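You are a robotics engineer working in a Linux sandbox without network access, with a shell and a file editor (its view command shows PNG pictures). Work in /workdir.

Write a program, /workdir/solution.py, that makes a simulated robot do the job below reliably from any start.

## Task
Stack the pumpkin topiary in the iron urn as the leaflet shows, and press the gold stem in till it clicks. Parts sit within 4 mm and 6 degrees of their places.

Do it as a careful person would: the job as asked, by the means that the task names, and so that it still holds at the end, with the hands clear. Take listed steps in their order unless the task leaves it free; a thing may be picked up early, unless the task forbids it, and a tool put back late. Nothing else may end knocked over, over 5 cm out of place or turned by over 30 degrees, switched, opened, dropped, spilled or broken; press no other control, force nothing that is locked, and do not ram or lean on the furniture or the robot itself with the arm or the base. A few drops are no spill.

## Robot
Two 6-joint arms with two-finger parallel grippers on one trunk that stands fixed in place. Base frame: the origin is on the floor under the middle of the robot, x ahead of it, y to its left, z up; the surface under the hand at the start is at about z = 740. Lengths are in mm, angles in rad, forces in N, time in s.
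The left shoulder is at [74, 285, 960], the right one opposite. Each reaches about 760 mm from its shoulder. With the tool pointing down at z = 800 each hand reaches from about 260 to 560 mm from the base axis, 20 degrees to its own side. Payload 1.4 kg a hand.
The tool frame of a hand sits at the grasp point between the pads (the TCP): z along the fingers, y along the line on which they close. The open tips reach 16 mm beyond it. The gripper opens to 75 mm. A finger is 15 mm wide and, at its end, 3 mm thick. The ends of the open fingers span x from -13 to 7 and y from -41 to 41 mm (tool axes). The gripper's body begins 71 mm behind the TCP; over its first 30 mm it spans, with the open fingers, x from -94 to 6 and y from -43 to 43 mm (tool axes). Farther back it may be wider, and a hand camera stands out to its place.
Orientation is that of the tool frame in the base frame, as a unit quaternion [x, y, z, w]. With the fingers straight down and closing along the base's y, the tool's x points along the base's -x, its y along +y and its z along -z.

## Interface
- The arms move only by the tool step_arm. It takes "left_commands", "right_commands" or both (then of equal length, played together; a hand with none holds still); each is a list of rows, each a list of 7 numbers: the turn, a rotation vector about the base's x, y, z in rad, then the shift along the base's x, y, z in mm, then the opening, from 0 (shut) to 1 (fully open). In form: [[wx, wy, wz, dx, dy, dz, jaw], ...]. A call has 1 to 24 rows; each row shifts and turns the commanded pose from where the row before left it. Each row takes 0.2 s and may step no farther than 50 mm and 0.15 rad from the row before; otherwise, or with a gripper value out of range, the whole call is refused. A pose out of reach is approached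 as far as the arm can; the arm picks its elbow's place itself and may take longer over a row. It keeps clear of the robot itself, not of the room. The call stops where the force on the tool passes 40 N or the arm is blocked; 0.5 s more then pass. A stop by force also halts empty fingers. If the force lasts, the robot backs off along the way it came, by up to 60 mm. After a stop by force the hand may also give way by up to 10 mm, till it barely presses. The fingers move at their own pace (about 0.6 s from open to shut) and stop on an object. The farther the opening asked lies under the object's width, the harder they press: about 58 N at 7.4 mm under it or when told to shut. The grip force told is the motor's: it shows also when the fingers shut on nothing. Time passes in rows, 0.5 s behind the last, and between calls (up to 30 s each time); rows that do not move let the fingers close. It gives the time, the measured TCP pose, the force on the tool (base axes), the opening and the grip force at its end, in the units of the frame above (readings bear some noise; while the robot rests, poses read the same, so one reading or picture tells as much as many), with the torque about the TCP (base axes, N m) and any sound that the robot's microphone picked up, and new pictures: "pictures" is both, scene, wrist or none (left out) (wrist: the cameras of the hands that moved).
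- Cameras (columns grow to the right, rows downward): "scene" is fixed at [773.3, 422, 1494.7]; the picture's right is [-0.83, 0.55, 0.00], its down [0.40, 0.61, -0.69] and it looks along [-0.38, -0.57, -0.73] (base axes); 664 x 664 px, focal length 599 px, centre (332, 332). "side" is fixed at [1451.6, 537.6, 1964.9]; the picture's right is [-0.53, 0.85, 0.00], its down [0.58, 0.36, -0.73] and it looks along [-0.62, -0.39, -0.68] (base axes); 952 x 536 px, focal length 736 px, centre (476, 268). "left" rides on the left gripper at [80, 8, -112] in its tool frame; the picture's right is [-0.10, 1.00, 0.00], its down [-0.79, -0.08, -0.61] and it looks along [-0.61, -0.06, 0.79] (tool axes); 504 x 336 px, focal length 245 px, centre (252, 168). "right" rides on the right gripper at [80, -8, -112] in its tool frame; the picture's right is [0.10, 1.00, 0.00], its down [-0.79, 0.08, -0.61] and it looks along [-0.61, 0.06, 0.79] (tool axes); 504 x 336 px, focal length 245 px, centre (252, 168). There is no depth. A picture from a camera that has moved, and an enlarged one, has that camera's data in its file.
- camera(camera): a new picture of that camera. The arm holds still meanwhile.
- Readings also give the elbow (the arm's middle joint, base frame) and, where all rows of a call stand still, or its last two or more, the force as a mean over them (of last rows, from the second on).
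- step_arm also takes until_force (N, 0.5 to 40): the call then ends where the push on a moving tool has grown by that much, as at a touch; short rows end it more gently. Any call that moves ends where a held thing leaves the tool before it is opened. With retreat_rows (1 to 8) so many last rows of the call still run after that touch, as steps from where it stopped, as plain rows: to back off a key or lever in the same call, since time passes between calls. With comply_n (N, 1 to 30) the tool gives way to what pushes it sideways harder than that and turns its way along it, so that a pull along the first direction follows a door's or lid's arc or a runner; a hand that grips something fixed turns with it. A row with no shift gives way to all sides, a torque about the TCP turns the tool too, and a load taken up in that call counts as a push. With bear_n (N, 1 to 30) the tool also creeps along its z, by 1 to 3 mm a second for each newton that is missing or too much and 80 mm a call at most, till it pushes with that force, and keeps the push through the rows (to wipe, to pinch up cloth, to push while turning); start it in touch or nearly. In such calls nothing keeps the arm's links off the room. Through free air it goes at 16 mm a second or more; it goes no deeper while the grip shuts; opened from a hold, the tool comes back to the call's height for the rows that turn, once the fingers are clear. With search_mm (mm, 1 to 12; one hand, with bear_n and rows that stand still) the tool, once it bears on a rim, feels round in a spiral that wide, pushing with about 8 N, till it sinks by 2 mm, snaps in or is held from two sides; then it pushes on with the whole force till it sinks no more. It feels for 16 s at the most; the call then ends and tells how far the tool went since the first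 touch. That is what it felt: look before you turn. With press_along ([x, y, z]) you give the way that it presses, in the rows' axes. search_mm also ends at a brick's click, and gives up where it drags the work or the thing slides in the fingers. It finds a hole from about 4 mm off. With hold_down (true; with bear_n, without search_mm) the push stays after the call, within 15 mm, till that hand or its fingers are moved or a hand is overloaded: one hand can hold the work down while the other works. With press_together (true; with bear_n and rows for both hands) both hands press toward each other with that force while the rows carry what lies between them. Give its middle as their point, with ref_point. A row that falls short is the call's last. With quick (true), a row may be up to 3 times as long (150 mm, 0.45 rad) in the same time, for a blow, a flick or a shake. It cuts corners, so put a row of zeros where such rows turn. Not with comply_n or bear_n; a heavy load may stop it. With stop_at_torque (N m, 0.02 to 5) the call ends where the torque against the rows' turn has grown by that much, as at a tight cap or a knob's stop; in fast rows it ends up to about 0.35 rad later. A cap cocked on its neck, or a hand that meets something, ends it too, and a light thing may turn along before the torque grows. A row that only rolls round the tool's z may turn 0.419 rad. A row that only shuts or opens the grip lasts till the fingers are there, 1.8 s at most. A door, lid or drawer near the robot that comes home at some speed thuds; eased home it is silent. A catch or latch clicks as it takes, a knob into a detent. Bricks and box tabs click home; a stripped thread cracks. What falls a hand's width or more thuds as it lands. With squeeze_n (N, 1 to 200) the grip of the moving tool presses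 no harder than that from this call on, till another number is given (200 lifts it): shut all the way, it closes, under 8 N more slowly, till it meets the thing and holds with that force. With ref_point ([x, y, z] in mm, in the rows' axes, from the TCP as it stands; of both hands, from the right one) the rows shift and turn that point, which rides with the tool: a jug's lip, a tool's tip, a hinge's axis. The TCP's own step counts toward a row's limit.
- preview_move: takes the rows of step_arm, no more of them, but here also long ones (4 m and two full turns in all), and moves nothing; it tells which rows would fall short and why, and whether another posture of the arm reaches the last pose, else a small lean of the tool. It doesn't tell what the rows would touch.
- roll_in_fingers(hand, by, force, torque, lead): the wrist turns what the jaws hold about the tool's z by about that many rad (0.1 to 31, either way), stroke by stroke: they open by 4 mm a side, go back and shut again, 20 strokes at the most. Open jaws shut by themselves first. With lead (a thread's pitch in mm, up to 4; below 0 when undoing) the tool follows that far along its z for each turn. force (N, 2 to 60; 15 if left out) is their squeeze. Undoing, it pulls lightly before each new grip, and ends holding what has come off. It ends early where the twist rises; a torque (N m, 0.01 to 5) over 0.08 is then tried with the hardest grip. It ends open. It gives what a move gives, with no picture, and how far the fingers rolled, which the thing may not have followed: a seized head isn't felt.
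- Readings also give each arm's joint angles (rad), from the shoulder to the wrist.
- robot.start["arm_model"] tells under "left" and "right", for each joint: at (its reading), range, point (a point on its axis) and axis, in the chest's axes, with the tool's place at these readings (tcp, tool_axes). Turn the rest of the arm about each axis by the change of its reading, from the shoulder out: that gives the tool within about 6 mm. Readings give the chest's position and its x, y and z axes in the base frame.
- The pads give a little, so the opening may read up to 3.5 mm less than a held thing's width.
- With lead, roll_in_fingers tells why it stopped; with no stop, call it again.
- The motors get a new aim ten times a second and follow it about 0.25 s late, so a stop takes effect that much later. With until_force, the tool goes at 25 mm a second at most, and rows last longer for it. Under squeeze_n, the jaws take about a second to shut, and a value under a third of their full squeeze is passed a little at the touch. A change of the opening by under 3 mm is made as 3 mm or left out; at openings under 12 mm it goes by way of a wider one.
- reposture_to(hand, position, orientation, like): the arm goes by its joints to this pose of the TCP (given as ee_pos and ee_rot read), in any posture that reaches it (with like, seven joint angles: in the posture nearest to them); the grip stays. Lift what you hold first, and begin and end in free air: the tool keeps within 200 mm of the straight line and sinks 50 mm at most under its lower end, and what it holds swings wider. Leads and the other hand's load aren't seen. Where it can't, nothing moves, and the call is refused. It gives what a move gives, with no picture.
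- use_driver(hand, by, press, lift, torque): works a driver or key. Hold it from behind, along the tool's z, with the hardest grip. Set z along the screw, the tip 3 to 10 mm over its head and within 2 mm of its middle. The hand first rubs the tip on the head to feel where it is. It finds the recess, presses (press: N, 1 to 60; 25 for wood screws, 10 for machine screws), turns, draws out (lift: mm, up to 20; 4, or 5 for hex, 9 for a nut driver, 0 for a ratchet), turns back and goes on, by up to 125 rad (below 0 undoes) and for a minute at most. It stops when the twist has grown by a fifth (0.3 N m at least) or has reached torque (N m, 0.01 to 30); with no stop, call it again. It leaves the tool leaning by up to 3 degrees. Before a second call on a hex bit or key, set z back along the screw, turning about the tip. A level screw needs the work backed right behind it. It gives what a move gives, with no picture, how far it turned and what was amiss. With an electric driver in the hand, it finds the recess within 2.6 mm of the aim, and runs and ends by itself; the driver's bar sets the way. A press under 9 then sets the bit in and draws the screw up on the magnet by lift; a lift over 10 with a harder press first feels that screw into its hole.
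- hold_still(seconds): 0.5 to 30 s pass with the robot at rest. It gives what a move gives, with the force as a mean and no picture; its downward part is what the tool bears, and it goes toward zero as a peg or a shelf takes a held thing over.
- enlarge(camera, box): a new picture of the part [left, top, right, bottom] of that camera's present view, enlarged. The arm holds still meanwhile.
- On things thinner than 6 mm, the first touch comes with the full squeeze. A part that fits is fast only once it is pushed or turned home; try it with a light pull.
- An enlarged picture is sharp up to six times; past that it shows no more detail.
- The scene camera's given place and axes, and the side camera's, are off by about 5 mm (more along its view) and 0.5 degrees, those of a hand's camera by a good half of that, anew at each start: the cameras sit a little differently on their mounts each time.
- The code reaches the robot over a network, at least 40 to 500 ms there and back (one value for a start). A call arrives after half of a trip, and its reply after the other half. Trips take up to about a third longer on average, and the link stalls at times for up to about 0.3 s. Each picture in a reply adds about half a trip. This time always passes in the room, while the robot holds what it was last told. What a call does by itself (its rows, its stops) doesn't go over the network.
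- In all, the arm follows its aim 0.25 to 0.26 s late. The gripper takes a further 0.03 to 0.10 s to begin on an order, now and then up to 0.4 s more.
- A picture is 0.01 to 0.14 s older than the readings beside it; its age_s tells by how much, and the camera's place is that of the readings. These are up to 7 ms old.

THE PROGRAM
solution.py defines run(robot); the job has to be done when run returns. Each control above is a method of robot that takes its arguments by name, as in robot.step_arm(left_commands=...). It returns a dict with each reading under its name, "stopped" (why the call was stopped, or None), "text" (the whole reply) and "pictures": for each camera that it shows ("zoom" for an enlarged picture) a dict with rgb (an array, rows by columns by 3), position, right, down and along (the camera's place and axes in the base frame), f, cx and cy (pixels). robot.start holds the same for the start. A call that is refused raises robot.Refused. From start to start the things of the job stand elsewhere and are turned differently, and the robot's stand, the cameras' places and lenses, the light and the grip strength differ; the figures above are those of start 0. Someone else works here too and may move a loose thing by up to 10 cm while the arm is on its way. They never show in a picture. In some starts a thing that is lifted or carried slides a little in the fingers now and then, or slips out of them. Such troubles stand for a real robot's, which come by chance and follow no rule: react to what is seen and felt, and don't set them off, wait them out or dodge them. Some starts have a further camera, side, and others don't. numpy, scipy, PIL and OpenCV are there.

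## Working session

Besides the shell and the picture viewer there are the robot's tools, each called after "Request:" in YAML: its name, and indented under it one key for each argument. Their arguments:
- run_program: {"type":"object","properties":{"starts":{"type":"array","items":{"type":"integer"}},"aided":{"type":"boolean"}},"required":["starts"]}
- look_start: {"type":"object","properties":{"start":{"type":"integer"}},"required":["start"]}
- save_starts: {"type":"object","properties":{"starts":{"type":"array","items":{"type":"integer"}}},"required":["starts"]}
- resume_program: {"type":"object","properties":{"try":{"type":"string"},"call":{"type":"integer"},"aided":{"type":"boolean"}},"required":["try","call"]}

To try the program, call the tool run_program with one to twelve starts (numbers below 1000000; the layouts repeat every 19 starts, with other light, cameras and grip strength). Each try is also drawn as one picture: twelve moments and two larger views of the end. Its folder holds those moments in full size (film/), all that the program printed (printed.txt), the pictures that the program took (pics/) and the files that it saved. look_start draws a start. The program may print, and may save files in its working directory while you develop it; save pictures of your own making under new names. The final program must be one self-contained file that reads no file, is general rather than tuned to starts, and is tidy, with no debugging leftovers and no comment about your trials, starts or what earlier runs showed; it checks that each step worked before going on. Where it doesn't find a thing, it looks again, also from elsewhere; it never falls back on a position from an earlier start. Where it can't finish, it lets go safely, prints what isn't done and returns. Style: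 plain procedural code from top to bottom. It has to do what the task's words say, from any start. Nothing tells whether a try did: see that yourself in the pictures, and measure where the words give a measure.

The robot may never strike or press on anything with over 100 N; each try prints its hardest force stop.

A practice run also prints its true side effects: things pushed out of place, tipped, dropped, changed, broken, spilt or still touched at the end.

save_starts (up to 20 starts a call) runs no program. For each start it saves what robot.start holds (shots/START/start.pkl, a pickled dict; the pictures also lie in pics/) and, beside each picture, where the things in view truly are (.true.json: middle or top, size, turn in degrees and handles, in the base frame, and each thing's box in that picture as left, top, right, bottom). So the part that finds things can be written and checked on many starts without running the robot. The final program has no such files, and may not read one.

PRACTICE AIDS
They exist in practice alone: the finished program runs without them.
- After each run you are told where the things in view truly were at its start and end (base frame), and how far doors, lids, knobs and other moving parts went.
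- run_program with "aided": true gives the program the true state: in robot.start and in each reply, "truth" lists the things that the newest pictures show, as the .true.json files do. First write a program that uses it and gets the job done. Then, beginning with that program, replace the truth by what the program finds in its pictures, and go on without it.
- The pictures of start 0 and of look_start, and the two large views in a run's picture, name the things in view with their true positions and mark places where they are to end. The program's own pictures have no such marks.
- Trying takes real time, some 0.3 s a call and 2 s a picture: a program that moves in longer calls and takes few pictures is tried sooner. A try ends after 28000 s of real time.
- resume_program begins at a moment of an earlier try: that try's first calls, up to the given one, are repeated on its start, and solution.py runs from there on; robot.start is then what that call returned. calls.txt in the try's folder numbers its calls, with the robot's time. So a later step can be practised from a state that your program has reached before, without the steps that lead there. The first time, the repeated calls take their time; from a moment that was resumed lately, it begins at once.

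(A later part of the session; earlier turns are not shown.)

```bash
cd /workdir && cat parts/1_base.py parts/2_shapes.py parts/3_estimate.py
```

```text
"""Stack the pumpkin topiary in its iron urn and press the gold stem in till it clicks.

The arms' readings are degrees off, so the program keeps one joint estimate (a Kalman filter)
of the arms' errors, the cameras' places and the parts' poses. It refines that estimate by
fitting the parts' outlines to its pictures, and plans each grasp and path against it.
Lengths are in mm, angles in rad, and a pose is a 4 x 4 matrix.
"""
import cv2
import numpy as np
from numpy.linalg import inv, norm
from scipy.spatial import ConvexHull
from scipy.spatial.transform import Rotation

DEG = np.pi / 180
TABLE = 740.0
SIDE = {"left": 1.0, "right": -1.0}
OTHER = {"left": "right", "right": "left"}
X, Y, Z = 0, 1, 2


# ---------------------------------------------------------------- geometry

def pose(rotation, position):
    result = np.eye(4)
    result[:3, :3], result[:3, 3] = rotation, position
    return result


def shift(x=0.0, y=0.0, z=0.0):
    """A pure shift; arrays give a stack of poses."""
    offset = np.stack(np.broadcast_arrays(x, y, z), -1)
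    result = np.zeros(offset.shape[:-1] + (4, 4)) + np.eye(4)
    result[..., :3, 3] = offset
    return result


def spin(axis, angle):
    """A pure turn about X, Y or Z; an array gives a stack of poses."""
    result = np.zeros(np.shape(angle) + (4, 4)) + np.eye(4)
    i, j = (axis + 1) % 3, (axis + 2) % 3
    result[..., i, i] = result[..., j, j] = np.cos(angle)
    result[..., j, i], result[..., i, j] = np.sin(angle), -np.sin(angle)
    return result


def carry(frame, points):
    """Points given in a frame (or a stack of frames), seen from outside it."""
    return np.asarray(points) @ np.swapaxes(frame[..., :3, :3], -1, -2) + frame[..., None, :3, 3]


def nudged(start, step):
    """The pose shifted by step[:3] and turned about its own origin by step[3:]."""
    return pose(Rotation.from_rotvec(step[3:]).as_matrix() @ start[:3, :3], start[:3, 3] + step[:3])


def gap(start, end):
    """The step that nudges one pose onto another."""
    turn = Rotation.from_matrix(end[:3, :3] @ start[:3, :3].T).as_rotvec()
    return np.r_[end[:3, 3] - start[:3, 3], turn]


def heading(frame):
    return np.arctan2(frame[1, 0], frame[0, 0])


def lean(frame):
    return np.arccos(np.clip(frame[..., 2, 2], -1, 1))


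def crossing(vector):
    x, y, z = vector
    return np.array([[0, -z, y], [z, 0, -x], [-y, x, 0]])


def grid(*axes):
    """All combinations of the values, as one flat array for each axis."""
    return [values.ravel() for values in np.meshgrid(*axes, indexing="ij")]


# ---------------------------------------------------------------- the arms

DOWN = np.diag([-1.0, 1.0, -1.0, 1.0])
UPPER_ARM, FOREARM, FOREARM_RISE, WRIST = 264.0, 245.0, 60.0, 74.0
FLANGE = shift(-44, 0, -166.3) @ DOWN
JOINT_AXES = (Z, Y, Y, Y, X, Z)
JOINT_LOW = np.array([-2.0, -1.5, 0.36, -1.535, -1.4, -2.059])
JOINT_HIGH = np.array([2.0, 2.059, 3.0, 1.535, 1.4, 2.059])
FULL_OPENING = 75.0


def shoulder(hand):
    return shift(60, 300 * SIDE[hand], 960)


def link_frames(joints):
    """The frames of the six links and of the tool, from the shoulder."""
    mounts = (shift(), shift(20), shift(0, 0, UPPER_ARM) @ spin(Y, -np.pi / 2),
              shift(FOREARM, 0, FOREARM_RISE) @ spin(Y, -np.pi / 2), shift(0, 0, -WRIST), shift())
    frames = [np.eye(4)]
    for i, (mount, axis) in enumerate(zip(mounts, JOINT_AXES)):
        frames.append(frames[-1] @ mount @ spin(axis, joints[..., i]))
    return np.stack(frames[1:] + [frames[-1] @ FLANGE], -3)


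def solve_joints(tool):
    """The joint angles that put the tool at a pose given from the shoulder; NaN if too far."""
    wrist = tool @ inv(FLANGE)
    x, y, z = np.moveaxis(wrist[..., :3, 3], -1, 0)
    swing = np.arctan2(y, x)
    local = spin(Z, -swing) @ wrist
    pitch = np.arctan2(local[..., 0, 2], local[..., 2, 2])
    out, up = np.hypot(x, y) - 20 + WRIST * np.sin(pitch), z + WRIST * np.cos(pitch)
    fore = np.hypot(FOREARM, FOREARM_RISE)
    cosine = (out ** 2 + up ** 2 - UPPER_ARM ** 2 - fore ** 2) / (2 * UPPER_ARM * fore)
    bend = np.arccos(np.where(np.abs(cosine) <= 1, cosine, np.nan))
    lift = np.arctan2(out, up) - np.arctan2(fore * np.sin(bend), UPPER_ARM + fore * cosine)
    elbow = bend + np.arctan2(FOREARM_RISE, FOREARM)
    return np.stack([swing, lift, elbow, pitch + np.pi - lift - elbow,
                     -np.arcsin(np.clip(local[..., 1, 2], -1, 1)),
                     np.arctan2(local[..., 1, 0], local[..., 1, 1])], -1)


def spare(joints):
    """How far the joints are from their nearest limit; below zero if out of reach."""
    return np.nan_to_num(np.minimum(joints - JOINT_LOW, JOINT_HIGH - joints).min(-1), nan=-1.0)


# ---------------------------------------------------------------- shapes

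def skin(rings, creases=(), plain=(), painted=None):
    """A closed mesh over a stack of rings.

    Its outline is fitted to pictures, except on the plain bands; the creases are rings that
    show even inside the outline; the painted bands (all, if not told) have the thing's colour.
    """
    count, around = rings.shape[:2]
    band, step = grid(np.arange(count - 1), np.arange(around))
    a, b = band * around + step, band * around + (step + 1) % around
    faces = np.r_[np.c_[a, b, b + around], np.c_[a, b + around, a + around]]
    upper = len(a)
    edges = np.r_[np.c_[b, b + around, a, upper + b], np.c_[a, b + around, upper + a, a],
                  np.c_[a, b, a, upper + a - around]]
    used = ~np.isin(band, plain)
    crease = np.r_[np.zeros(2 * upper, bool), np.isin(band, creases)]
    keep = crease | np.r_[used, used, used & (band > 0) & ~np.isin(band - 1, plain)]
    paint = np.tile(used if painted is None else np.isin(band, painted), 3)
    return {"points": rings.reshape(-1, 3), "faces": faces, "edges": edges[keep],
            "crease": crease[keep], "paint": paint[keep]}


def joined(*meshes):
    points = np.cumsum([0] + [len(mesh["points"]) for mesh in meshes])
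    faces = np.cumsum([0] + [len(mesh["faces"]) for mesh in meshes])
    offsets = {"faces": points, "edges": np.c_[points, points, faces, faces]}
    return {key: np.concatenate([mesh[key] + offsets[key][i] if key in offsets else mesh[key]
                                 for i, mesh in enumerate(meshes)]) for key in meshes[0]}


def lathe(profile, around=48):
    """Rings of a round shape, from (radius, height) pairs."""
    radius, height = np.array(profile, float).T
    radius, angle = np.maximum(radius, 0.05), np.arange(around) * 2 * np.pi / around
    return np.stack([np.outer(radius, np.cos(angle)), np.outer(radius, np.sin(angle)),
                     np.outer(height, np.ones(around))], -1)


def slab(sections):
    """Rings of a closed shape, from rectangles given as (x0, x1, y0, y1, z)."""
    rings = np.array([[(x1, y1, z), (x0, y1, z), (x0, y0, z), (x1, y0, z)]
                      for x0, x1, y0, y1, z in sections], float)
    first, last = (0.99 * ring.mean(0) + 0.01 * ring for ring in (rings[0], rings[-1]))
    return np.r_[[first], rings, [last]]


def block(half_x, half_y, bottom, top):
    return slab([(-half_x, half_x, -half_y, half_y, z) for z in (bottom, top)])


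def urn_mesh():
    bowl = [(0, 12), (33, 12), (33, 16), (16, 28), (16, 40), (34, 55), (42, 72), (43, 89.5),
            (49.8, 89.5), (49.8, 92.6), (44, 92.6), (44, 92), (41.6, 92), (40.6, 93.5), (36, 95.9),
            (22, 97.2), (6, 97.8), (5.05, 96.8), (5.05, 80), (0, 80)]
    return joined(skin(lathe(bowl, 60), creases=[12, 17], plain=[*range(7), 10, 11, 17, 18],
                       painted=range(12, 16)),
                  skin(block(41.7, 41.7, 0, 14.6), painted=()))


def collar_mesh(radius):
    hub = [(5.6, 0), (18.2, 0), (18.2, 12), (16.5, 14), (5.9, 14), (5.6, 13.2), (5.6, 0)]
    half = np.array([(1, 0), (0.752, 0.126), (0.745, 0.22), (0.471, 0.135), (0.576, 0.309),
                     (0.531, 0.386), (0.3, 0.347), (0, 0.15)]) * (radius - 15) + (15, 0)
    rim = np.c_[np.r_[half[:0:-1] * (1, -1), half], np.full(15, 2.55)]
    core = 0.99 * np.array([0.3 * radius + 10.5, 0, 2.55]) + 0.01 * rim
    pieces = [skin(lathe(hub, 36), creases=[5], plain=[0, 5], painted=())]
    for angle in np.arange(6) * 60 * DEG:
        leaf = skin(carry(spin(Z, angle), [core - (0, 0, 0.3), rim, core + (0, 0, 0.3)]))
        ends = leaf["edges"][:, :2]
        outer = ((ends >= 17) & (ends <= 27)).all(1)
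        pieces.append({**leaf, **{key: leaf[key][outer] for key in ("edges", "crease", "paint")}})
    return joined(*pieces)


def pumpkin_mesh(radius, height, hole):
    side = np.array([(0.3, 0), (0.556, 0.02), (0.674, 0.059), (0.777, 0.117), (0.865, 0.191),
                     (0.934, 0.28), (0.981, 0.387), (1, 0.5), (0.987, 0.604), (0.947, 0.698),
                     (0.885, 0.783), (0.801, 0.86), (0.688, 0.927), (0.558, 0.977), (0.426, 1),
                     (0.305, 1)]) * (radius, height)
    bore = [(hole, height - 0.7), (hole - 0.5, height - 2), (hole - 0.5, height - 12)]
    rings = lathe(np.r_[[(0, 1)], side, bore, [(0, height - 12)]], 60)
    rings[1:17, :, :2] *= 1 - np.tile([0, 0.013, 0.042, 0.089, 0.042, 0.013], 10)[:, None]
    return skin(rings, creases=[17], plain=[17, 18, 19])


def stem_mesh():
    """The stem from its round sections as (x, z, radius, slant); z = 0 lies under its flange."""
    sections = [(0, -11, 0, 0), (0, -11, 2.6, 0), (0, -10.3, 3.3, 0), (0, 0, 3.3, 0), (0, 0, 10, 0),
                (0, 1.9, 10, 0), (0, 2, 8.7, 0), (0.1, 7, 7, 0), (0.6, 13, 5.9, 0.14),
                (1.9, 20, 5.7, 0.3), (4.7, 27, 5.5, 0.51), (8.3, 31.1, 5.4, 0.71), (8.3, 31.1, 0, 0.71)]
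    return skin(np.array([carry(shift(x, 0, z) @ spin(Y, slant), lathe([(radius, 0)], 20)[0])
                          for x, z, radius, slant in sections]))


FINGER_SECTIONS = np.array([(-94, 6.6, 2.8, 27, -62), (-50.3, 6.6, 1.9, 18, -38),
                            (-28.9, 6.6, 1, 7.2, -12.4), (-6.8, 6.6, 0, 2.4, 14),
                            (-4.6, 5.6, 0.4, 2.3, 15.5)])


def fingers_mesh(opening):
    """Both fingers in the tool frame; only their tapered ends are fitted."""
    x0, x1, inner, outer, z = FINGER_SECTIONS.T
    inner, outer = inner + opening / 2, outer + opening / 2
    return joined(*[skin(slab(np.c_[x0, x1, y0, y1, z]), plain=[0, 1])
                    for y0, y1 in ((inner, outer), (-outer, -inner))])


LEAFLET_FACE = spin(X, -27 * DEG)
MESHES = {
    "urn": urn_mesh(),
    "red collar": collar_mesh(59.0),
    "yellow collar": collar_mesh(53.1),
    "brown collar": collar_mesh(46.7),
    "orange pumpkin": pumpkin_mesh(32.5, 52, 5.3),
    "white pumpkin": pumpkin_mesh(28.0, 46, 5.3),
    "green pumpkin": pumpkin_mesh(23.4, 40, 3.8),
    "dowel holder": skin(block(79.7, 24.8, 0, 21.6)),
    "stem rest": skin(lathe([(4, 0), (20, 0), (20, 15.7), (4, 15.7), (4, 0)]), [3], [3]),
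    "gold stem": stem_mesh(),
    "leaflet": skin(carry(LEAFLET_FACE, block(210, 1, 0, 297))),
}
DOWELS = ("first dowel", "second dowel", "third dowel")
for dowel in DOWELS:
    MESHES[dowel] = skin(lathe([(0, 0), (3.3, 0), (4.9, 1.6), (4.9, 45.4), (3.3, 47), (0, 47)], 24))


def arm_balls(hand, opening):
    """Balls that cover an arm, as rows of (link, x, y, z, radius); link 6 is the tool."""
    finger = [(-3.5, 1.4, 13.5, 1.8), (5, 1.4, 13.5, 1.8), (-15, 2.7, 0, 3), (-5, 2.7, 2, 3),
              (4, 2.7, 0, 3), (-27, 4.3, -14, 4.5), (-12, 4.3, -14, 4.5), (3, 4.3, -14, 4.5),
              (-41, 8, -32, 9), (-20, 8, -32, 9), (0, 8, -32, 9), (-60, 14, -56, 16),
              (-33, 14, -56, 16), (-6, 14, -56, 16), (-82, 14, -66, 17)]
    balls = [(6, x, side * (y + opening / 2), z, r) for x, y, z, r in finger for side in (1, -1)]
    balls += [(6, x, y, -82, 22) for x in (-76, -44, -12) for y in (-28, 0, 28)]
    balls += [(6, x, 6 * SIDE[hand], -126, 12) for x in (10, 35, 60)]
    balls += [(6, 88, 9 * SIDE[hand], -122, 15), (6, -47, 0, -115, 40), (6, -44, 0, -145, 36),
              (6, -44, 0, -175, 42), (3, 0, 0, 0, 50), (3, 0, 0, -37, 45), (3, 45, 0, -74, 45)]
    balls += [(2, x, 0, 60, 42) for x in (20, 75, 130, 185)]
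    balls += [(2, 0, 0, 0, 50)] + [(1, 0, 0, z, 45) for z in (66, 132, 198)]
    return np.array(balls)


GRIPPER_BODY = skin(slab([(-94, 6, -44, 44, z) for z in (-95, -66)]))
PLATFORM, PLATFORM_HALF = shift(40, 0, 840), (120, 430, 30)
PLATFORM_MESH = skin(block(120, 430, -30, 30))


# ---------------------------------------------------------------- the joint estimate

THINGS = tuple(MESHES)
CAMERAS = ("scene", "side", "left", "right")
TOOL = {hand: hand + " tool" for hand in SIDE}
UNKNOWNS = THINGS + CAMERAS + tuple(f"{hand} {part}" for hand in SIDE
                                    for part in ("base", "joints", "sag", "tool"))
SLOT = {name: slice(6 * i, 6 * i + 6) for i, name in enumerate(UNKNOWNS)}

now = {}        # the robot and its latest readings
lenses = {}     # camera -> the focal length, centre and size of its whole picture
poses = {}      # frame -> its pose in its parent; things that are not found yet have none
parents = {}    # frame -> the frame that carries it, or None for the room
errors = {}     # an arm's joint offsets, and how much its joints sag under weight
covariance = np.zeros((6 * len(UNKNOWNS),) * 2)


def doubt(across, along, tilt, turn):
    """Standard deviations of a pose: mm across and along z, degrees of tilt and of turn."""
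    return np.array([across, across, along, tilt * DEG, tilt * DEG, turn * DEG])


TOOL_PLAY = doubt(0.55, 0.55, 0.2, 0.2)


def loosen(name, deviations):
    covariance[SLOT[name], SLOT[name]] += np.diag(np.square(deviations))


def assume(name, local, parent, deviations):
    """Start a frame's estimate afresh."""
    poses[name], parents[name] = local, parent
    covariance[SLOT[name]] = covariance[:, SLOT[name]] = 0
    loosen(name, deviations)


def camera_pose(picture):
    u, _, v = np.linalg.svd(np.c_[picture["right"], picture["down"], picture["along"]])
    return pose(u @ v, picture["position"])


def read_pose(hand):
    return pose(Rotation.from_quat(now[hand + "_ee_rot"]).as_matrix(), now[hand + "_ee_pos"])


def read_joints(hand):
    """The joint angles as read; the tool's pose tells them with more digits than the list."""
    listed = np.array(now[hand + "_joint angles"])[[0, 1, 3, 4, 5, 6]] - (0, 0, 0, 0, np.pi / 2, 0)
    listed *= (-SIDE[hand], 1, 1, 1, SIDE[hand], SIDE[hand])
    solved = solve_joints(inv(shoulder(hand)) @ read_pose(hand))
    return solved if np.abs(solved - listed).max() < 0.03 else listed


def begin(robot):
    for table in (now, lenses, poses, parents, errors):
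        table.clear()
    covariance[:] = 0
    now.update(robot.start, robot=robot)
    for camera, picture in robot.start["pictures"].items():
        lenses[camera] = {"f": picture["f"], "centre": np.array([picture["cx"], picture["cy"]]),
                          "size": np.array(picture["rgb"].shape[1::-1])}
        if camera in SIDE:
            mount = inv(read_pose(camera)) @ camera_pose(picture)
            assume(camera, mount, TOOL[camera], doubt(3, 3.5, 0.35, 0.35))
        else:
            assume(camera, camera_pose(picture), None, doubt(6, 7, 0.5, 0.5))
    for hand in SIDE:
        assume(hand + " base", shoulder(hand), None, doubt(8, 8, 1.0, 0.5))
        assume(TOOL[hand], np.eye(4), hand + " base", TOOL_PLAY)
        errors[hand + " joints"], errors[hand + " sag"] = np.zeros(6), np.zeros(6)
        loosen(hand + " joints", np.array([1.2, 1.5, 1.5, 3, 2.5, 4.5]) * DEG)
        loosen(hand + " sag", np.array([0, 0.5, 0.5, 1, 1, 0]) * DEG)


def take_readings(reply):
    """Note a reply. What is known of a tool's play fades as the tool moves on."""
    before = {hand: read_pose(hand) for hand in SIDE}
    now.update(reply)
    for hand, tool in TOOL.items():
        step = gap(before[hand], read_pose(hand))
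        moved = norm(step[:3]) + 250 * norm(step[3:])
        if moved > 1:
            kept = np.exp(-moved / 200) * 0.97
            poses[tool] = nudged(np.eye(4), kept * gap(np.eye(4), poses[tool]))
            covariance[SLOT[tool]] *= kept
            covariance[:, SLOT[tool]] *= kept
            loosen(tool, TOOL_PLAY * np.sqrt(1 - kept ** 2))
    return reply


def joint_axes(links):
    return np.stack([links[..., i, :3, axis] for i, axis in enumerate(JOINT_AXES)], -2)


def levers(joints):
    """The lever of the gripper's weight about each joint, in units of 300 mm."""
    links = link_frames(joints)
    arms = carry(links[..., 6, :, :], [(-44, 0, -100)]) - links[..., :6, :3, 3]
    return np.cross(arms, joint_axes(links))[..., 2] / 300


def joint_error(hand, joints):
    return errors[hand + " joints"] + errors[hand + " sag"] * levers(joints)


def true_links(hand, joints):
    return poses[hand + " base"] @ link_frames(joints + joint_error(hand, joints))


def joints_for(hand, tool):
    """The joint readings at which the tool truly stands at this pose."""
    true = solve_joints(inv(poses[hand + " base"]) @ tool @ inv(poses[TOOL[hand]]))
    return true - joint_error(hand, true - errors[hand + " joints"])


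def twist_of(parent, frame):
    """How a frame's six unknowns move it in the room, as a twist about the room's origin."""
    axes = parent[:3, :3]
    return np.block([[axes, crossing(frame[:3, 3]) @ axes], [np.zeros((3, 3)), axes]])


def locate(name):
    """A frame's pose in the room, and its twist for a change of each unknown."""
    if name is None:
        return np.eye(4), np.zeros((6, len(covariance)))
    parent, twists = locate(parents[name])
    if name in TOOL.values():
        hand = name.split()[0]
        joints = read_joints(hand)
        links = true_links(hand, joints)
        axes, parent = joint_axes(links), links[6]
        twists[:, SLOT[hand + " joints"]] = np.c_[np.cross(links[:6, :3, 3], axes), axes].T
        twists[:, SLOT[hand + " sag"]] = twists[:, SLOT[hand + " joints"]] * levers(joints)
    frame = parent @ poses[name]
    twists[:, SLOT[name]] = twist_of(parent, frame)
    return frame, twists


def where(name):
    return locate(name)[0]


def relative(name, reference):
    """A frame's pose in another one, and the nudge it gets from a change of each unknown."""
    (frame, twists), (base, base_twists) = locate(name), locate(reference)
    return inv(base) @ frame, inv(twist_of(base, frame)) @ (twists - base_twists)


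def hand_over(name, parent):
    """From now on the thing moves with another parent; it stays where it is."""
    poses[name], nudges = relative(name, parent)
    parents[name] = parent
    covariance[SLOT[name]] = nudges @ covariance
    covariance[:, SLOT[name]] = covariance @ nudges.T


def absorb(name, reference, seen, weight, pull, noise):
    """Take in a measured relative pose, given by its fit's normal equations at `seen`."""
    applied = np.zeros(len(covariance))
    for _ in range(3):
        expected, nudges = relative(name, reference)
        spread = covariance @ nudges.T
        soften = inv(np.eye(6) + weight @ (nudges @ spread + noise))
        total = spread @ soften @ (weight @ (gap(expected, seen) + nudges @ applied) + pull)
        for frame in poses:
            poses[frame] = nudged(poses[frame], (total - applied)[SLOT[frame]])
        for key in errors:
            errors[key] += (total - applied)[SLOT[key]]
        applied = total
    learned = spread @ soften @ weight @ spread.T
    covariance[:] -= (learned + learned.T) / 2


def found():
    return [name for name in THINGS if name in poses and parents[name] in (None, *poses)]


def balls_at(hand, joints, balls):
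    """The centres of an arm's balls in the room, for one posture or a stack of them."""
    frames = true_links(hand, joints)[..., balls[:, 0].astype(int), :, :]
    return (frames[..., :3, :3] @ balls[:, 1:4, None])[..., 0] + frames[..., :3, 3]
```

```bash
cd /workdir && cat parts/4_vision.py parts/5_find.py
```

```text
# ---------------------------------------------------------------- pictures

# Hues as (log red/green, log blue/green), counted from a neutral grey.
GREY_FROM_TABLE = np.array([0.11, -0.08])
HUES = {"urn": (-0.08, -0.4), "red": (0.75, -0.21), "yellow": (0.2, -0.66),
        "brown": (0.3, -0.27), "orange": (0.53, -0.57), "green": (-0.11, -0.24),
        "gold": (0.22, -0.48), "wood": (0.19, -0.33)}


def snapshot(camera, box=None):
    """A new picture, whole or enlarged, prepared for edges and colours."""
    if box is None:
        shot = take_readings(now["robot"].camera(camera=camera))["pictures"][camera]
    else:
        shot = take_readings(now["robot"].enlarge(camera=camera, box=box))["pictures"]["zoom"]
    logs = np.log(cv2.GaussianBlur(shot["rgb"].astype(np.float32), (0, 0), 0.8) + 12)
    light = logs.mean(2, keepdims=True)
    picture = {"camera": camera, "f": shot["f"], "centre": np.array([shot["cx"], shot["cy"]]),
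               "size": np.array(logs.shape[1::-1]), "contrast": 2 * logs - 1.4 * light,
               "colour": np.dstack([logs[..., ::2] - logs[..., 1:2], light]), "tints": {}}
    if "table" not in lenses[camera]:
        colours = picture["colour"].reshape(-1, 3)
        blue = colours[:, 1] - colours[:, 0]
        lenses[camera]["table"] = np.median(colours[blue > np.percentile(blue, 93) - 0.06], 0)
    picture["colour"] -= lenses[camera]["table"]
    return picture


def paint_of(name):
    first = name.split()[0]
    return ("dark" if name in TOOL.values() else "white" if first in ("white", "leaflet")
            else first if first in HUES else "wood")


def tint(picture, paint):
    """For each pixel, how well it matches a colour, from 0 to 1."""
    if paint not in picture["tints"]:
        hue, light = picture["colour"][..., :2] - GREY_FROM_TABLE, picture["colour"][..., 2]
        if paint in HUES:
            a, b = HUES[paint]
            length = np.hypot(a, b)
            misfit = np.hypot((hue @ (a, b) / length ** 2 - 1) / 0.3,
                              hue @ (b, -a) / length / (0.03 + 0.07 * length))
        elif paint == "white":
            misfit = np.hypot(norm(hue - (0.03, -0.06), axis=2) / 0.06, np.minimum(light, 0) / 0.3)
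        elif paint == "dark":
            misfit = np.hypot(norm(hue, axis=2) / 0.1, np.maximum(light + 0.8, 0) / 0.2)
        else:
            misfit = norm(hue + GREY_FROM_TABLE, axis=2) / 0.04
        picture["tints"][paint] = np.minimum(1.6 * np.exp(-misfit ** 2 / 2), 1).astype(np.float32)
    return picture["tints"][paint]


def project(lens, points):
    return points[..., :2] / np.maximum(points[..., 2:], 1) * lens["f"] + lens["centre"]


def in_view(lens, pixels, border=0):
    return ((pixels > border) & (pixels < lens["size"] - border)).all(-1)


def sample(image, pixels):
    """The image's values at an array (rows, columns, 2) of places."""
    return cv2.remap(image, (pixels - 0.5).astype(np.float32), None, cv2.INTER_LINEAR)


def mesh_of(name):
    return MESHES[name] if name in MESHES else fingers_mesh(now[name.split()[0] + "_opening"])


def scenery(camera):
    """All that can block a camera's view, in its frame: named meshes, and the arms' balls."""
    into = inv(where(camera))
    solids = [(name, mesh_of(name), into @ where(name)) for name in found() + list(TOOL.values())]
    solids += [(None, GRIPPER_BODY, into @ where(tool)) for tool in TOOL.values()]
    solids.append((None, PLATFORM_MESH, into @ PLATFORM))
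    balls = []
    for hand in SIDE:
        thick = arm_balls(hand, 0)
        thick = thick[thick[:, 4] > 30]
        balls.append(np.c_[carry(into, balls_at(hand, read_joints(hand), thick)), thick[:, 4]])
    return [(name, carry(frame, mesh["points"]), mesh["faces"])
            for name, mesh, frame in solids], np.vstack(balls)


def pass_balls(points, balls):
    """Which of the sight lines to these points run through one of the balls."""
    share = np.clip(points @ balls[:, :3].T / (points ** 2).sum(1, keepdims=True), 0, 1)
    return (norm(share[..., None] * points[:, None] - balls[:, :3], axis=2) < balls[:, 3]).any(1)


def pass_mesh(points, corners, faces):
    """Which of the sight lines to these points run through a mesh."""
    middle = corners.mean(0)
    near = pass_balls(points, np.r_[middle, norm(corners - middle, axis=1).max()][None])
    if near.any():
        triangles = corners[faces]
        duals = np.cross(triangles[:, [1, 2, 0]], triangles[:, [2, 0, 1]])
        volume = (triangles[:, 0] * duals[:, 0]).sum(1)
        duals = (duals[volume < 0] / volume[volume < 0, None, None]).astype(np.float32)
        a, b, c = (points[near].astype(np.float32) @ duals[:, i].T for i in range(3))
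        near[near] = ((a > 0) & (b > 0) & (c > 0) & (a + b + c > 1)).any(1)
    return near


def outline(picture, name, seen, blockers):
    """Points on the visible outline of a thing at a pose in the camera's frame, or None."""
    mesh = mesh_of(name)
    corners = carry(seen, mesh["points"])
    pixels = project(picture, corners)
    if corners[:, 2].min() < 20 or not in_view(picture, pixels).any():
        return None
    a, b, c = pixels[mesh["faces"]].transpose(1, 2, 0)
    front = (b - a)[0] * (c - a)[1] < (b - a)[1] * (c - a)[0]
    first, second = front[mesh["edges"][:, 2:]].T
    drawn = (first != second) | (mesh["crease"] & first)
    ends = np.where(first[:, None], mesh["edges"][:, :2], mesh["edges"][:, 1::-1])[drawn]
    runs = pixels[ends[:, 1]] - pixels[ends[:, 0]]
    lengths = norm(runs, axis=1) + 1e-9
    pitch = max(2.5, lengths.sum() / 320)
    marks = np.arange(pitch / 2, lengths.sum(), pitch)
    edge = np.searchsorted(np.cumsum(lengths), marks)
    share = ((np.cumsum(lengths)[edge] - marks) / lengths[edge])[:, None]
    points = corners[ends[edge, 0]] * share + corners[ends[edge, 1]] * (1 - share)
    normals = np.c_[-runs[edge, 1], runs[edge, 0]] / lengths[edge, None]
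    probes = (points + np.c_[0.03 * normals, np.zeros(len(edge))]) * (1 - 1 / points[:, 2:])
    shown = ~pass_mesh(probes, corners, mesh["faces"])
    possible = shown.sum()
    shown &= in_view(picture, project(picture, points), 4) & ~pass_balls(probes, blockers[1])
    for other, other_corners, faces in blockers[0]:
        if other != name and shown.any():
            shown[shown] = ~pass_mesh(probes[shown], other_corners, faces)
    if shown.sum() < max(16, 0.15 * possible):
        return None
    return {"points": carry(inv(seen), points[shown]), "normals": normals[shown],
            "paint": mesh["paint"][drawn][edge][shown], "share": shown.sum() / possible}


def search(picture, name, line, expected, spread):
    """Slide the outline over the picture to where it best encloses the thing's colour."""
    points = carry(expected, line["points"])
    middle = points.mean(0)
    scale = picture["f"] / middle[2]
    to_pixels = scale * np.c_[np.eye(2), -middle[:2] / middle[2]]
    to_pixels = np.c_[to_pixels, -to_pixels @ crossing(middle - expected[:3, 3])]
    cell = max(1.0, 0.7 * scale)
    blur = to_pixels @ spread @ to_pixels.T
    reach = int(min(3.5 * np.sqrt(np.diag(blur).max()) / cell, 110))
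    if line["paint"].sum() < 12 or reach < 3:
        return 0.0, expected
    inset = max(1.5, 2.0 * scale)
    pad = reach + 4
    small = cv2.resize(tint(picture, paint_of(name)), None, fx=1 / cell, fy=1 / cell,
                       interpolation=cv2.INTER_AREA)
    small = np.pad(small, pad)
    pixels, normals = project(picture, points)[line["paint"]], line["normals"][line["paint"]]
    score = np.zeros((2 * reach + 1,) * 2, np.float32)
    for sign in (1, -1):
        for u, v in ((pixels - sign * inset * normals) / cell).astype(int) + pad - reach:
            score += sign / len(pixels) * small[v:v + len(score), u:u + len(score)]
    offsets = cell * np.c_[tuple(grid(*[np.arange(-reach, reach + 1)] * 2)[::-1])]
    settle = inv(blur + np.eye(2) * cell ** 2 / 4)
    score = score.ravel() - 0.01 * (offsets @ settle * offsets).sum(1)
    best = score.argmax()
    return score[best], nudged(expected, spread @ to_pixels.T @ settle @ offsets[best])


def find_edges(picture, pixels, normals, width):
    """The offset along each normal to the likeliest edge, and how clear that edge is."""
    steps = np.arange(-int(2.5 * width + 4), int(2.5 * width + 4) + 1.0)
    lines = pixels[:, None] + normals[:, None] * steps[:, None]
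    sideways = (normals[:, ::-1] * (-1, 1))[:, None]
    profile = sum(sample(picture["contrast"], lines + k * sideways) for k in (-1.2, 0, 1.2)) / 3
    slope = norm(profile[:, 2:] - profile[:, :-2], axis=2)
    before, peak, after = slope[:, :-2], slope[:, 1:-1], slope[:, 2:]
    merit = np.minimum(peak, 0.5) * (peak > before) * (peak >= after)
    merit = merit * np.exp(-(steps[2:-2] / width) ** 2 / 2)
    best = np.arange(len(pixels)), merit.argmax(1)
    fine = (before - after)[best] / (2 * (before + after - 2 * peak)[best] - 1e-9)
    return steps[2:-2][best[1]] + np.clip(fine, -0.5, 0.5), np.clip(merit[best] / 0.13 - 0.3, 0, 1)


def fit_outline(picture, name, seen, expected, spread, blockers):
    """Draw a thing's outline onto the picture's edges; tells how well it lies there."""
    scale = picture["f"] / seen[2, 3]
    size = np.ptp(mesh_of(name)["points"], axis=0).max()
    final = max(0.9, 0.3 * scale)
    first = scale * (0.7 + size / 2 * np.sqrt(np.diag(spread)[3:].max()))
    for count, width in enumerate(np.geomspace(np.clip(first, 2 * final, 12), final, 8)):
        if count in (0, 4):
            line = outline(picture, name, seen, blockers)
            if line is None:
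                return None
        points, normals = carry(seen, line["points"]), line["normals"]
        pixels = project(picture, points)
        offset, clarity = find_edges(picture, pixels, normals, 1.3 * width)
        push = np.c_[normals, -(normals * points[:, :2]).sum(1) / points[:, 2]]
        push *= picture["f"] / points[:, 2:]
        rows = np.c_[push, np.cross(points - seen[:3, 3], push)]
        trust = clarity / (width ** 2 + offset ** 2) * min(1, 150 / len(offset))
        weight, pull = rows.T @ (rows * trust[:, None]), rows.T @ (trust * offset)
        linearised, so_far = seen, gap(expected, seen)
        total = spread @ np.linalg.solve(np.eye(6) + weight @ spread, pull + weight @ so_far)
        seen = nudged(expected, total)
    inside = (pixels - max(1.5, 1.5 * scale) * normals)[line["paint"]]
    colour = sample(tint(picture, paint_of(name)), inside[None]).mean() if len(inside) > 11 else 1
    return {"support": (clarity * np.exp(-(offset / final) ** 2 / 2)).mean(), "colour": colour,
            "surprise": total @ np.linalg.solve(spread, total), "share": line["share"],
            "measured": (linearised, weight, pull)}


def model_noise(picture, name, seen):
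    """What no fit gets rid of: slight errors of shape, and blur that looks like size."""
    distance = norm(seen[:3, 3])
    ray, size = seen[:3, 3] / distance, np.ptp(mesh_of(name)["points"], axis=0).max()
    slip = 0.1 + 0.15 * distance / picture["f"]
    noise = np.diag([slip ** 2] * 3 + [(0.003 + slip / size) ** 2] * 3)
    noise[:3, :3] += np.outer(ray, ray) * (1.5 * distance * slip / size) ** 2
    return noise


def sight(picture, name, guesses=None, support=0.4):
    """Look for a thing where it is expected, or at each guess, and refine the estimate by it."""
    camera, before, starts = picture["camera"], poses[name], []
    blockers = scenery(camera)
    for guess in guesses or [before]:
        poses[name] = guess
        expected, nudges = relative(name, camera)
        line = outline(picture, name, expected, blockers)
        if line is not None:
            noise = model_noise(picture, name, expected)
            spread = nudges @ covariance @ nudges.T + noise
            starts.append((*search(picture, name, line, expected, spread),
                           expected, spread, guess, noise))
    fits = []
    for _, seen, expected, spread, guess, noise in sorted(starts, key=lambda s: -s[0])[:6]:
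        fit = fit_outline(picture, name, seen, expected, spread, blockers)
        if fit and fit["support"] > support and fit["colour"] > 0.35 and fit["surprise"] < 30:
            fits.append((fit, guess, noise))
    poses[name] = before
    if fits:
        fit, poses[name], noise = max(fits, key=lambda entry: entry[0]["support"])
        absorb(name, camera, *fit["measured"], noise)
    return bool(fits)


def sight_all(picture, last=()):
    """Refine the estimate by all the things that show large enough; returns their names."""
    into, sizes = inv(where(picture["camera"])), {}
    for name in found():
        pixels = project(picture, carry(into @ where(name), MESHES[name]["points"]))
        if name != "leaflet" and in_view(picture, pixels).mean() > 0.25:
            sizes[name] = np.ptp(pixels, axis=0).max()
    order = sorted(sizes, key=lambda name: (name in last, -sizes[name]))
    return {name for name in order if sizes[name] > 28 and sight(picture, name)}


def box_around(camera, points, margin):
    """The part of a camera's view that shows these points with a margin in mm, or None."""
    lens, points = lenses[camera], carry(inv(where(camera)), points)
    pixels = project(lens, points)
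    if points[:, 2].min() < 20 or in_view(lens, pixels).mean() < 0.3:
        return None
    scale = lens["f"] / points[:, 2].mean()
    half = np.ptp(pixels, axis=0) / 2 + margin * scale
    half = lens["size"] / 2 * min(1, max((2 * half / lens["size"]).max(), 1 / 6, scale / 5))
    middle = np.clip((pixels.min(0) + pixels.max(0)) / 2, half, lens["size"] - half)
    return [int(value) for value in np.r_[middle - half, middle + half].round()]


def look(camera, *names, margin=15):
    """Take a close picture of these things and refine the estimate; returns what was seen."""
    points = np.vstack([carry(where(name), MESHES[name]["points"]) for name in names])
    box = box_around(camera, points, margin)
    return set() if box is None else sight_all(snapshot(camera, box), names)


# ---------------------------------------------------------------- finding things

SYMMETRY = {"urn": 90 * DEG, "collar": 60 * DEG, "pumpkin": 36 * DEG, "holder": 180 * DEG,
            "rest": 0, "dowel": 0, "stem": 180 * DEG}


def kind(name):
    return name.split()[-1]


def attitudes(name):
    """The ways a thing rests on a table at the origin, and the turn after which each repeats."""
    if kind(name) == "stem":
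        return [(shift(0, 11 * side, 9.6) @ spin(X, side * 105.5 * DEG) @ spin(Z, side * 30 * DEG),
                 360 * DEG) for side in (1, -1)]
    if kind(name) == "dowel":
        return [(shift(0, 23.5, 4.9) @ spin(X, 90 * DEG), 180 * DEG)]
    return [(np.eye(4), SYMMETRY[kind(name)])]


def resting_poses(name):
    """Poses near enough to any way that the thing may rest, and the doubt about each."""
    small = kind(name) in ("stem", "dowel")
    rests = [spin(Z, yaw) @ attitude for attitude, period in attitudes(name)
             for yaw in np.arange(0, max(period - 0.01, 0.01), (20 if small else 12) * DEG)]
    if kind(name) == "stem":
        return rests, doubt(15, 0.7, 6, 10)
    return rests, doubt(15, 0.15, 0.15, 8 if len(rests) > 1 else 0.1)


def candidates(picture, name):
    """Places on the table where the picture shows a patch of the thing's colour and size."""
    into, colour = inv(where(picture["camera"])), tint(picture, paint_of(name)).copy()
    for other in found():
        points = carry(into @ where(other), MESHES[other]["points"])
        if points[:, 2].min() > 20:
            hull = cv2.convexHull(project(picture, points).astype(np.int32))
            cv2.fillConvexPoly(colour, hull, 0)
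            cv2.polylines(colour, [hull], True, 0, 3)
    radius, height = {"urn": (40, 95), "collar": (45, 3), "pumpkin": (28, 25), "holder": (50, 18),
                      "rest": (20, 12), "dowel": (13, 5), "stem": (13, 7)}[kind(name)]
    xs, ys = np.arange(100, 900, 2.5), np.arange(-750, 750, 2.5)
    spots = np.c_[(*grid(xs, ys), np.full(len(xs) * len(ys), TABLE + height))]
    plan = sample(colour, project(picture, carry(into, spots)).reshape(len(xs), len(ys), 2))
    score = (cv2.GaussianBlur(plan, (0, 0), 0.55 * radius / 2.5)
             - cv2.GaussianBlur(plan, (0, 0), 1.2 * radius / 2.5))
    peaks = (score == cv2.dilate(score, np.ones((15, 15)))) & (score > max(0.1, score.max() / 3))
    return spots[peaks.ravel()][np.argsort(-score[peaks])[:3]]


def seek(picture, name):
    """Find a thing anew in a whole picture, checking each candidate on an enlarged one."""
    camera = picture["camera"]
    poses.pop(name, None)
    rests, deviations = resting_poses(name)
    for x, y, _ in candidates(picture, name):
        guesses = [shift(x, y, TABLE) @ rest for rest in rests]
        points = np.vstack([carry(guess, MESHES[name]["points"][::3]) for guess in guesses])
        box = box_around(camera, points, 25)
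        if box is not None:
            close = snapshot(camera, box)
            assume(name, guesses[0], None, deviations)
            if sight(close, name, guesses, support=0.55):
                return True
            del poses[name]
    return False


def leaflet_places():
    x, y, turn = grid(np.arange(300, 1000, 15), np.arange(-700, 700, 20), np.arange(-45, 46, 5))
    return shift(x, y, TABLE) @ spin(Z, np.arctan2(y, x) / 2 + (turn - 90) * DEG)


def leaflet_evidence(picture, places):
    """How well the picture shows a white board, with table around its foot, at each place."""
    across, up = grid(np.linspace(-195, 195, 7), (12, 60, 150, 260))
    board = carry(LEAFLET_FACE, np.c_[across, 0 * up, up])
    around = np.r_[np.c_[np.linspace(-195, 195, 7), np.full(7, -18), np.zeros(7)],
                   carry(LEAFLET_FACE, [(x, 0, z) for x in (-230, 230) for z in (5, 40, 80, 120)])]
    white, blue = tint(picture, "white"), tint(picture, "table")
    frames, evidence = (inv(where(picture["camera"])) @ places).astype(np.float32), 0
    for points, votes in ((board, 0.5 * white - 2 * blue), (around, blue - white)):
        pixels = project(picture, carry(frames, points.astype(np.float32)))
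        u, v = np.moveaxis(np.clip(pixels, 0, picture["size"] - 1).astype(int), -1, 0)
        evidence = evidence + (cv2.blur(votes, (3, 3))[v, u] * in_view(picture, pixels)).sum(1)
    return evidence
```

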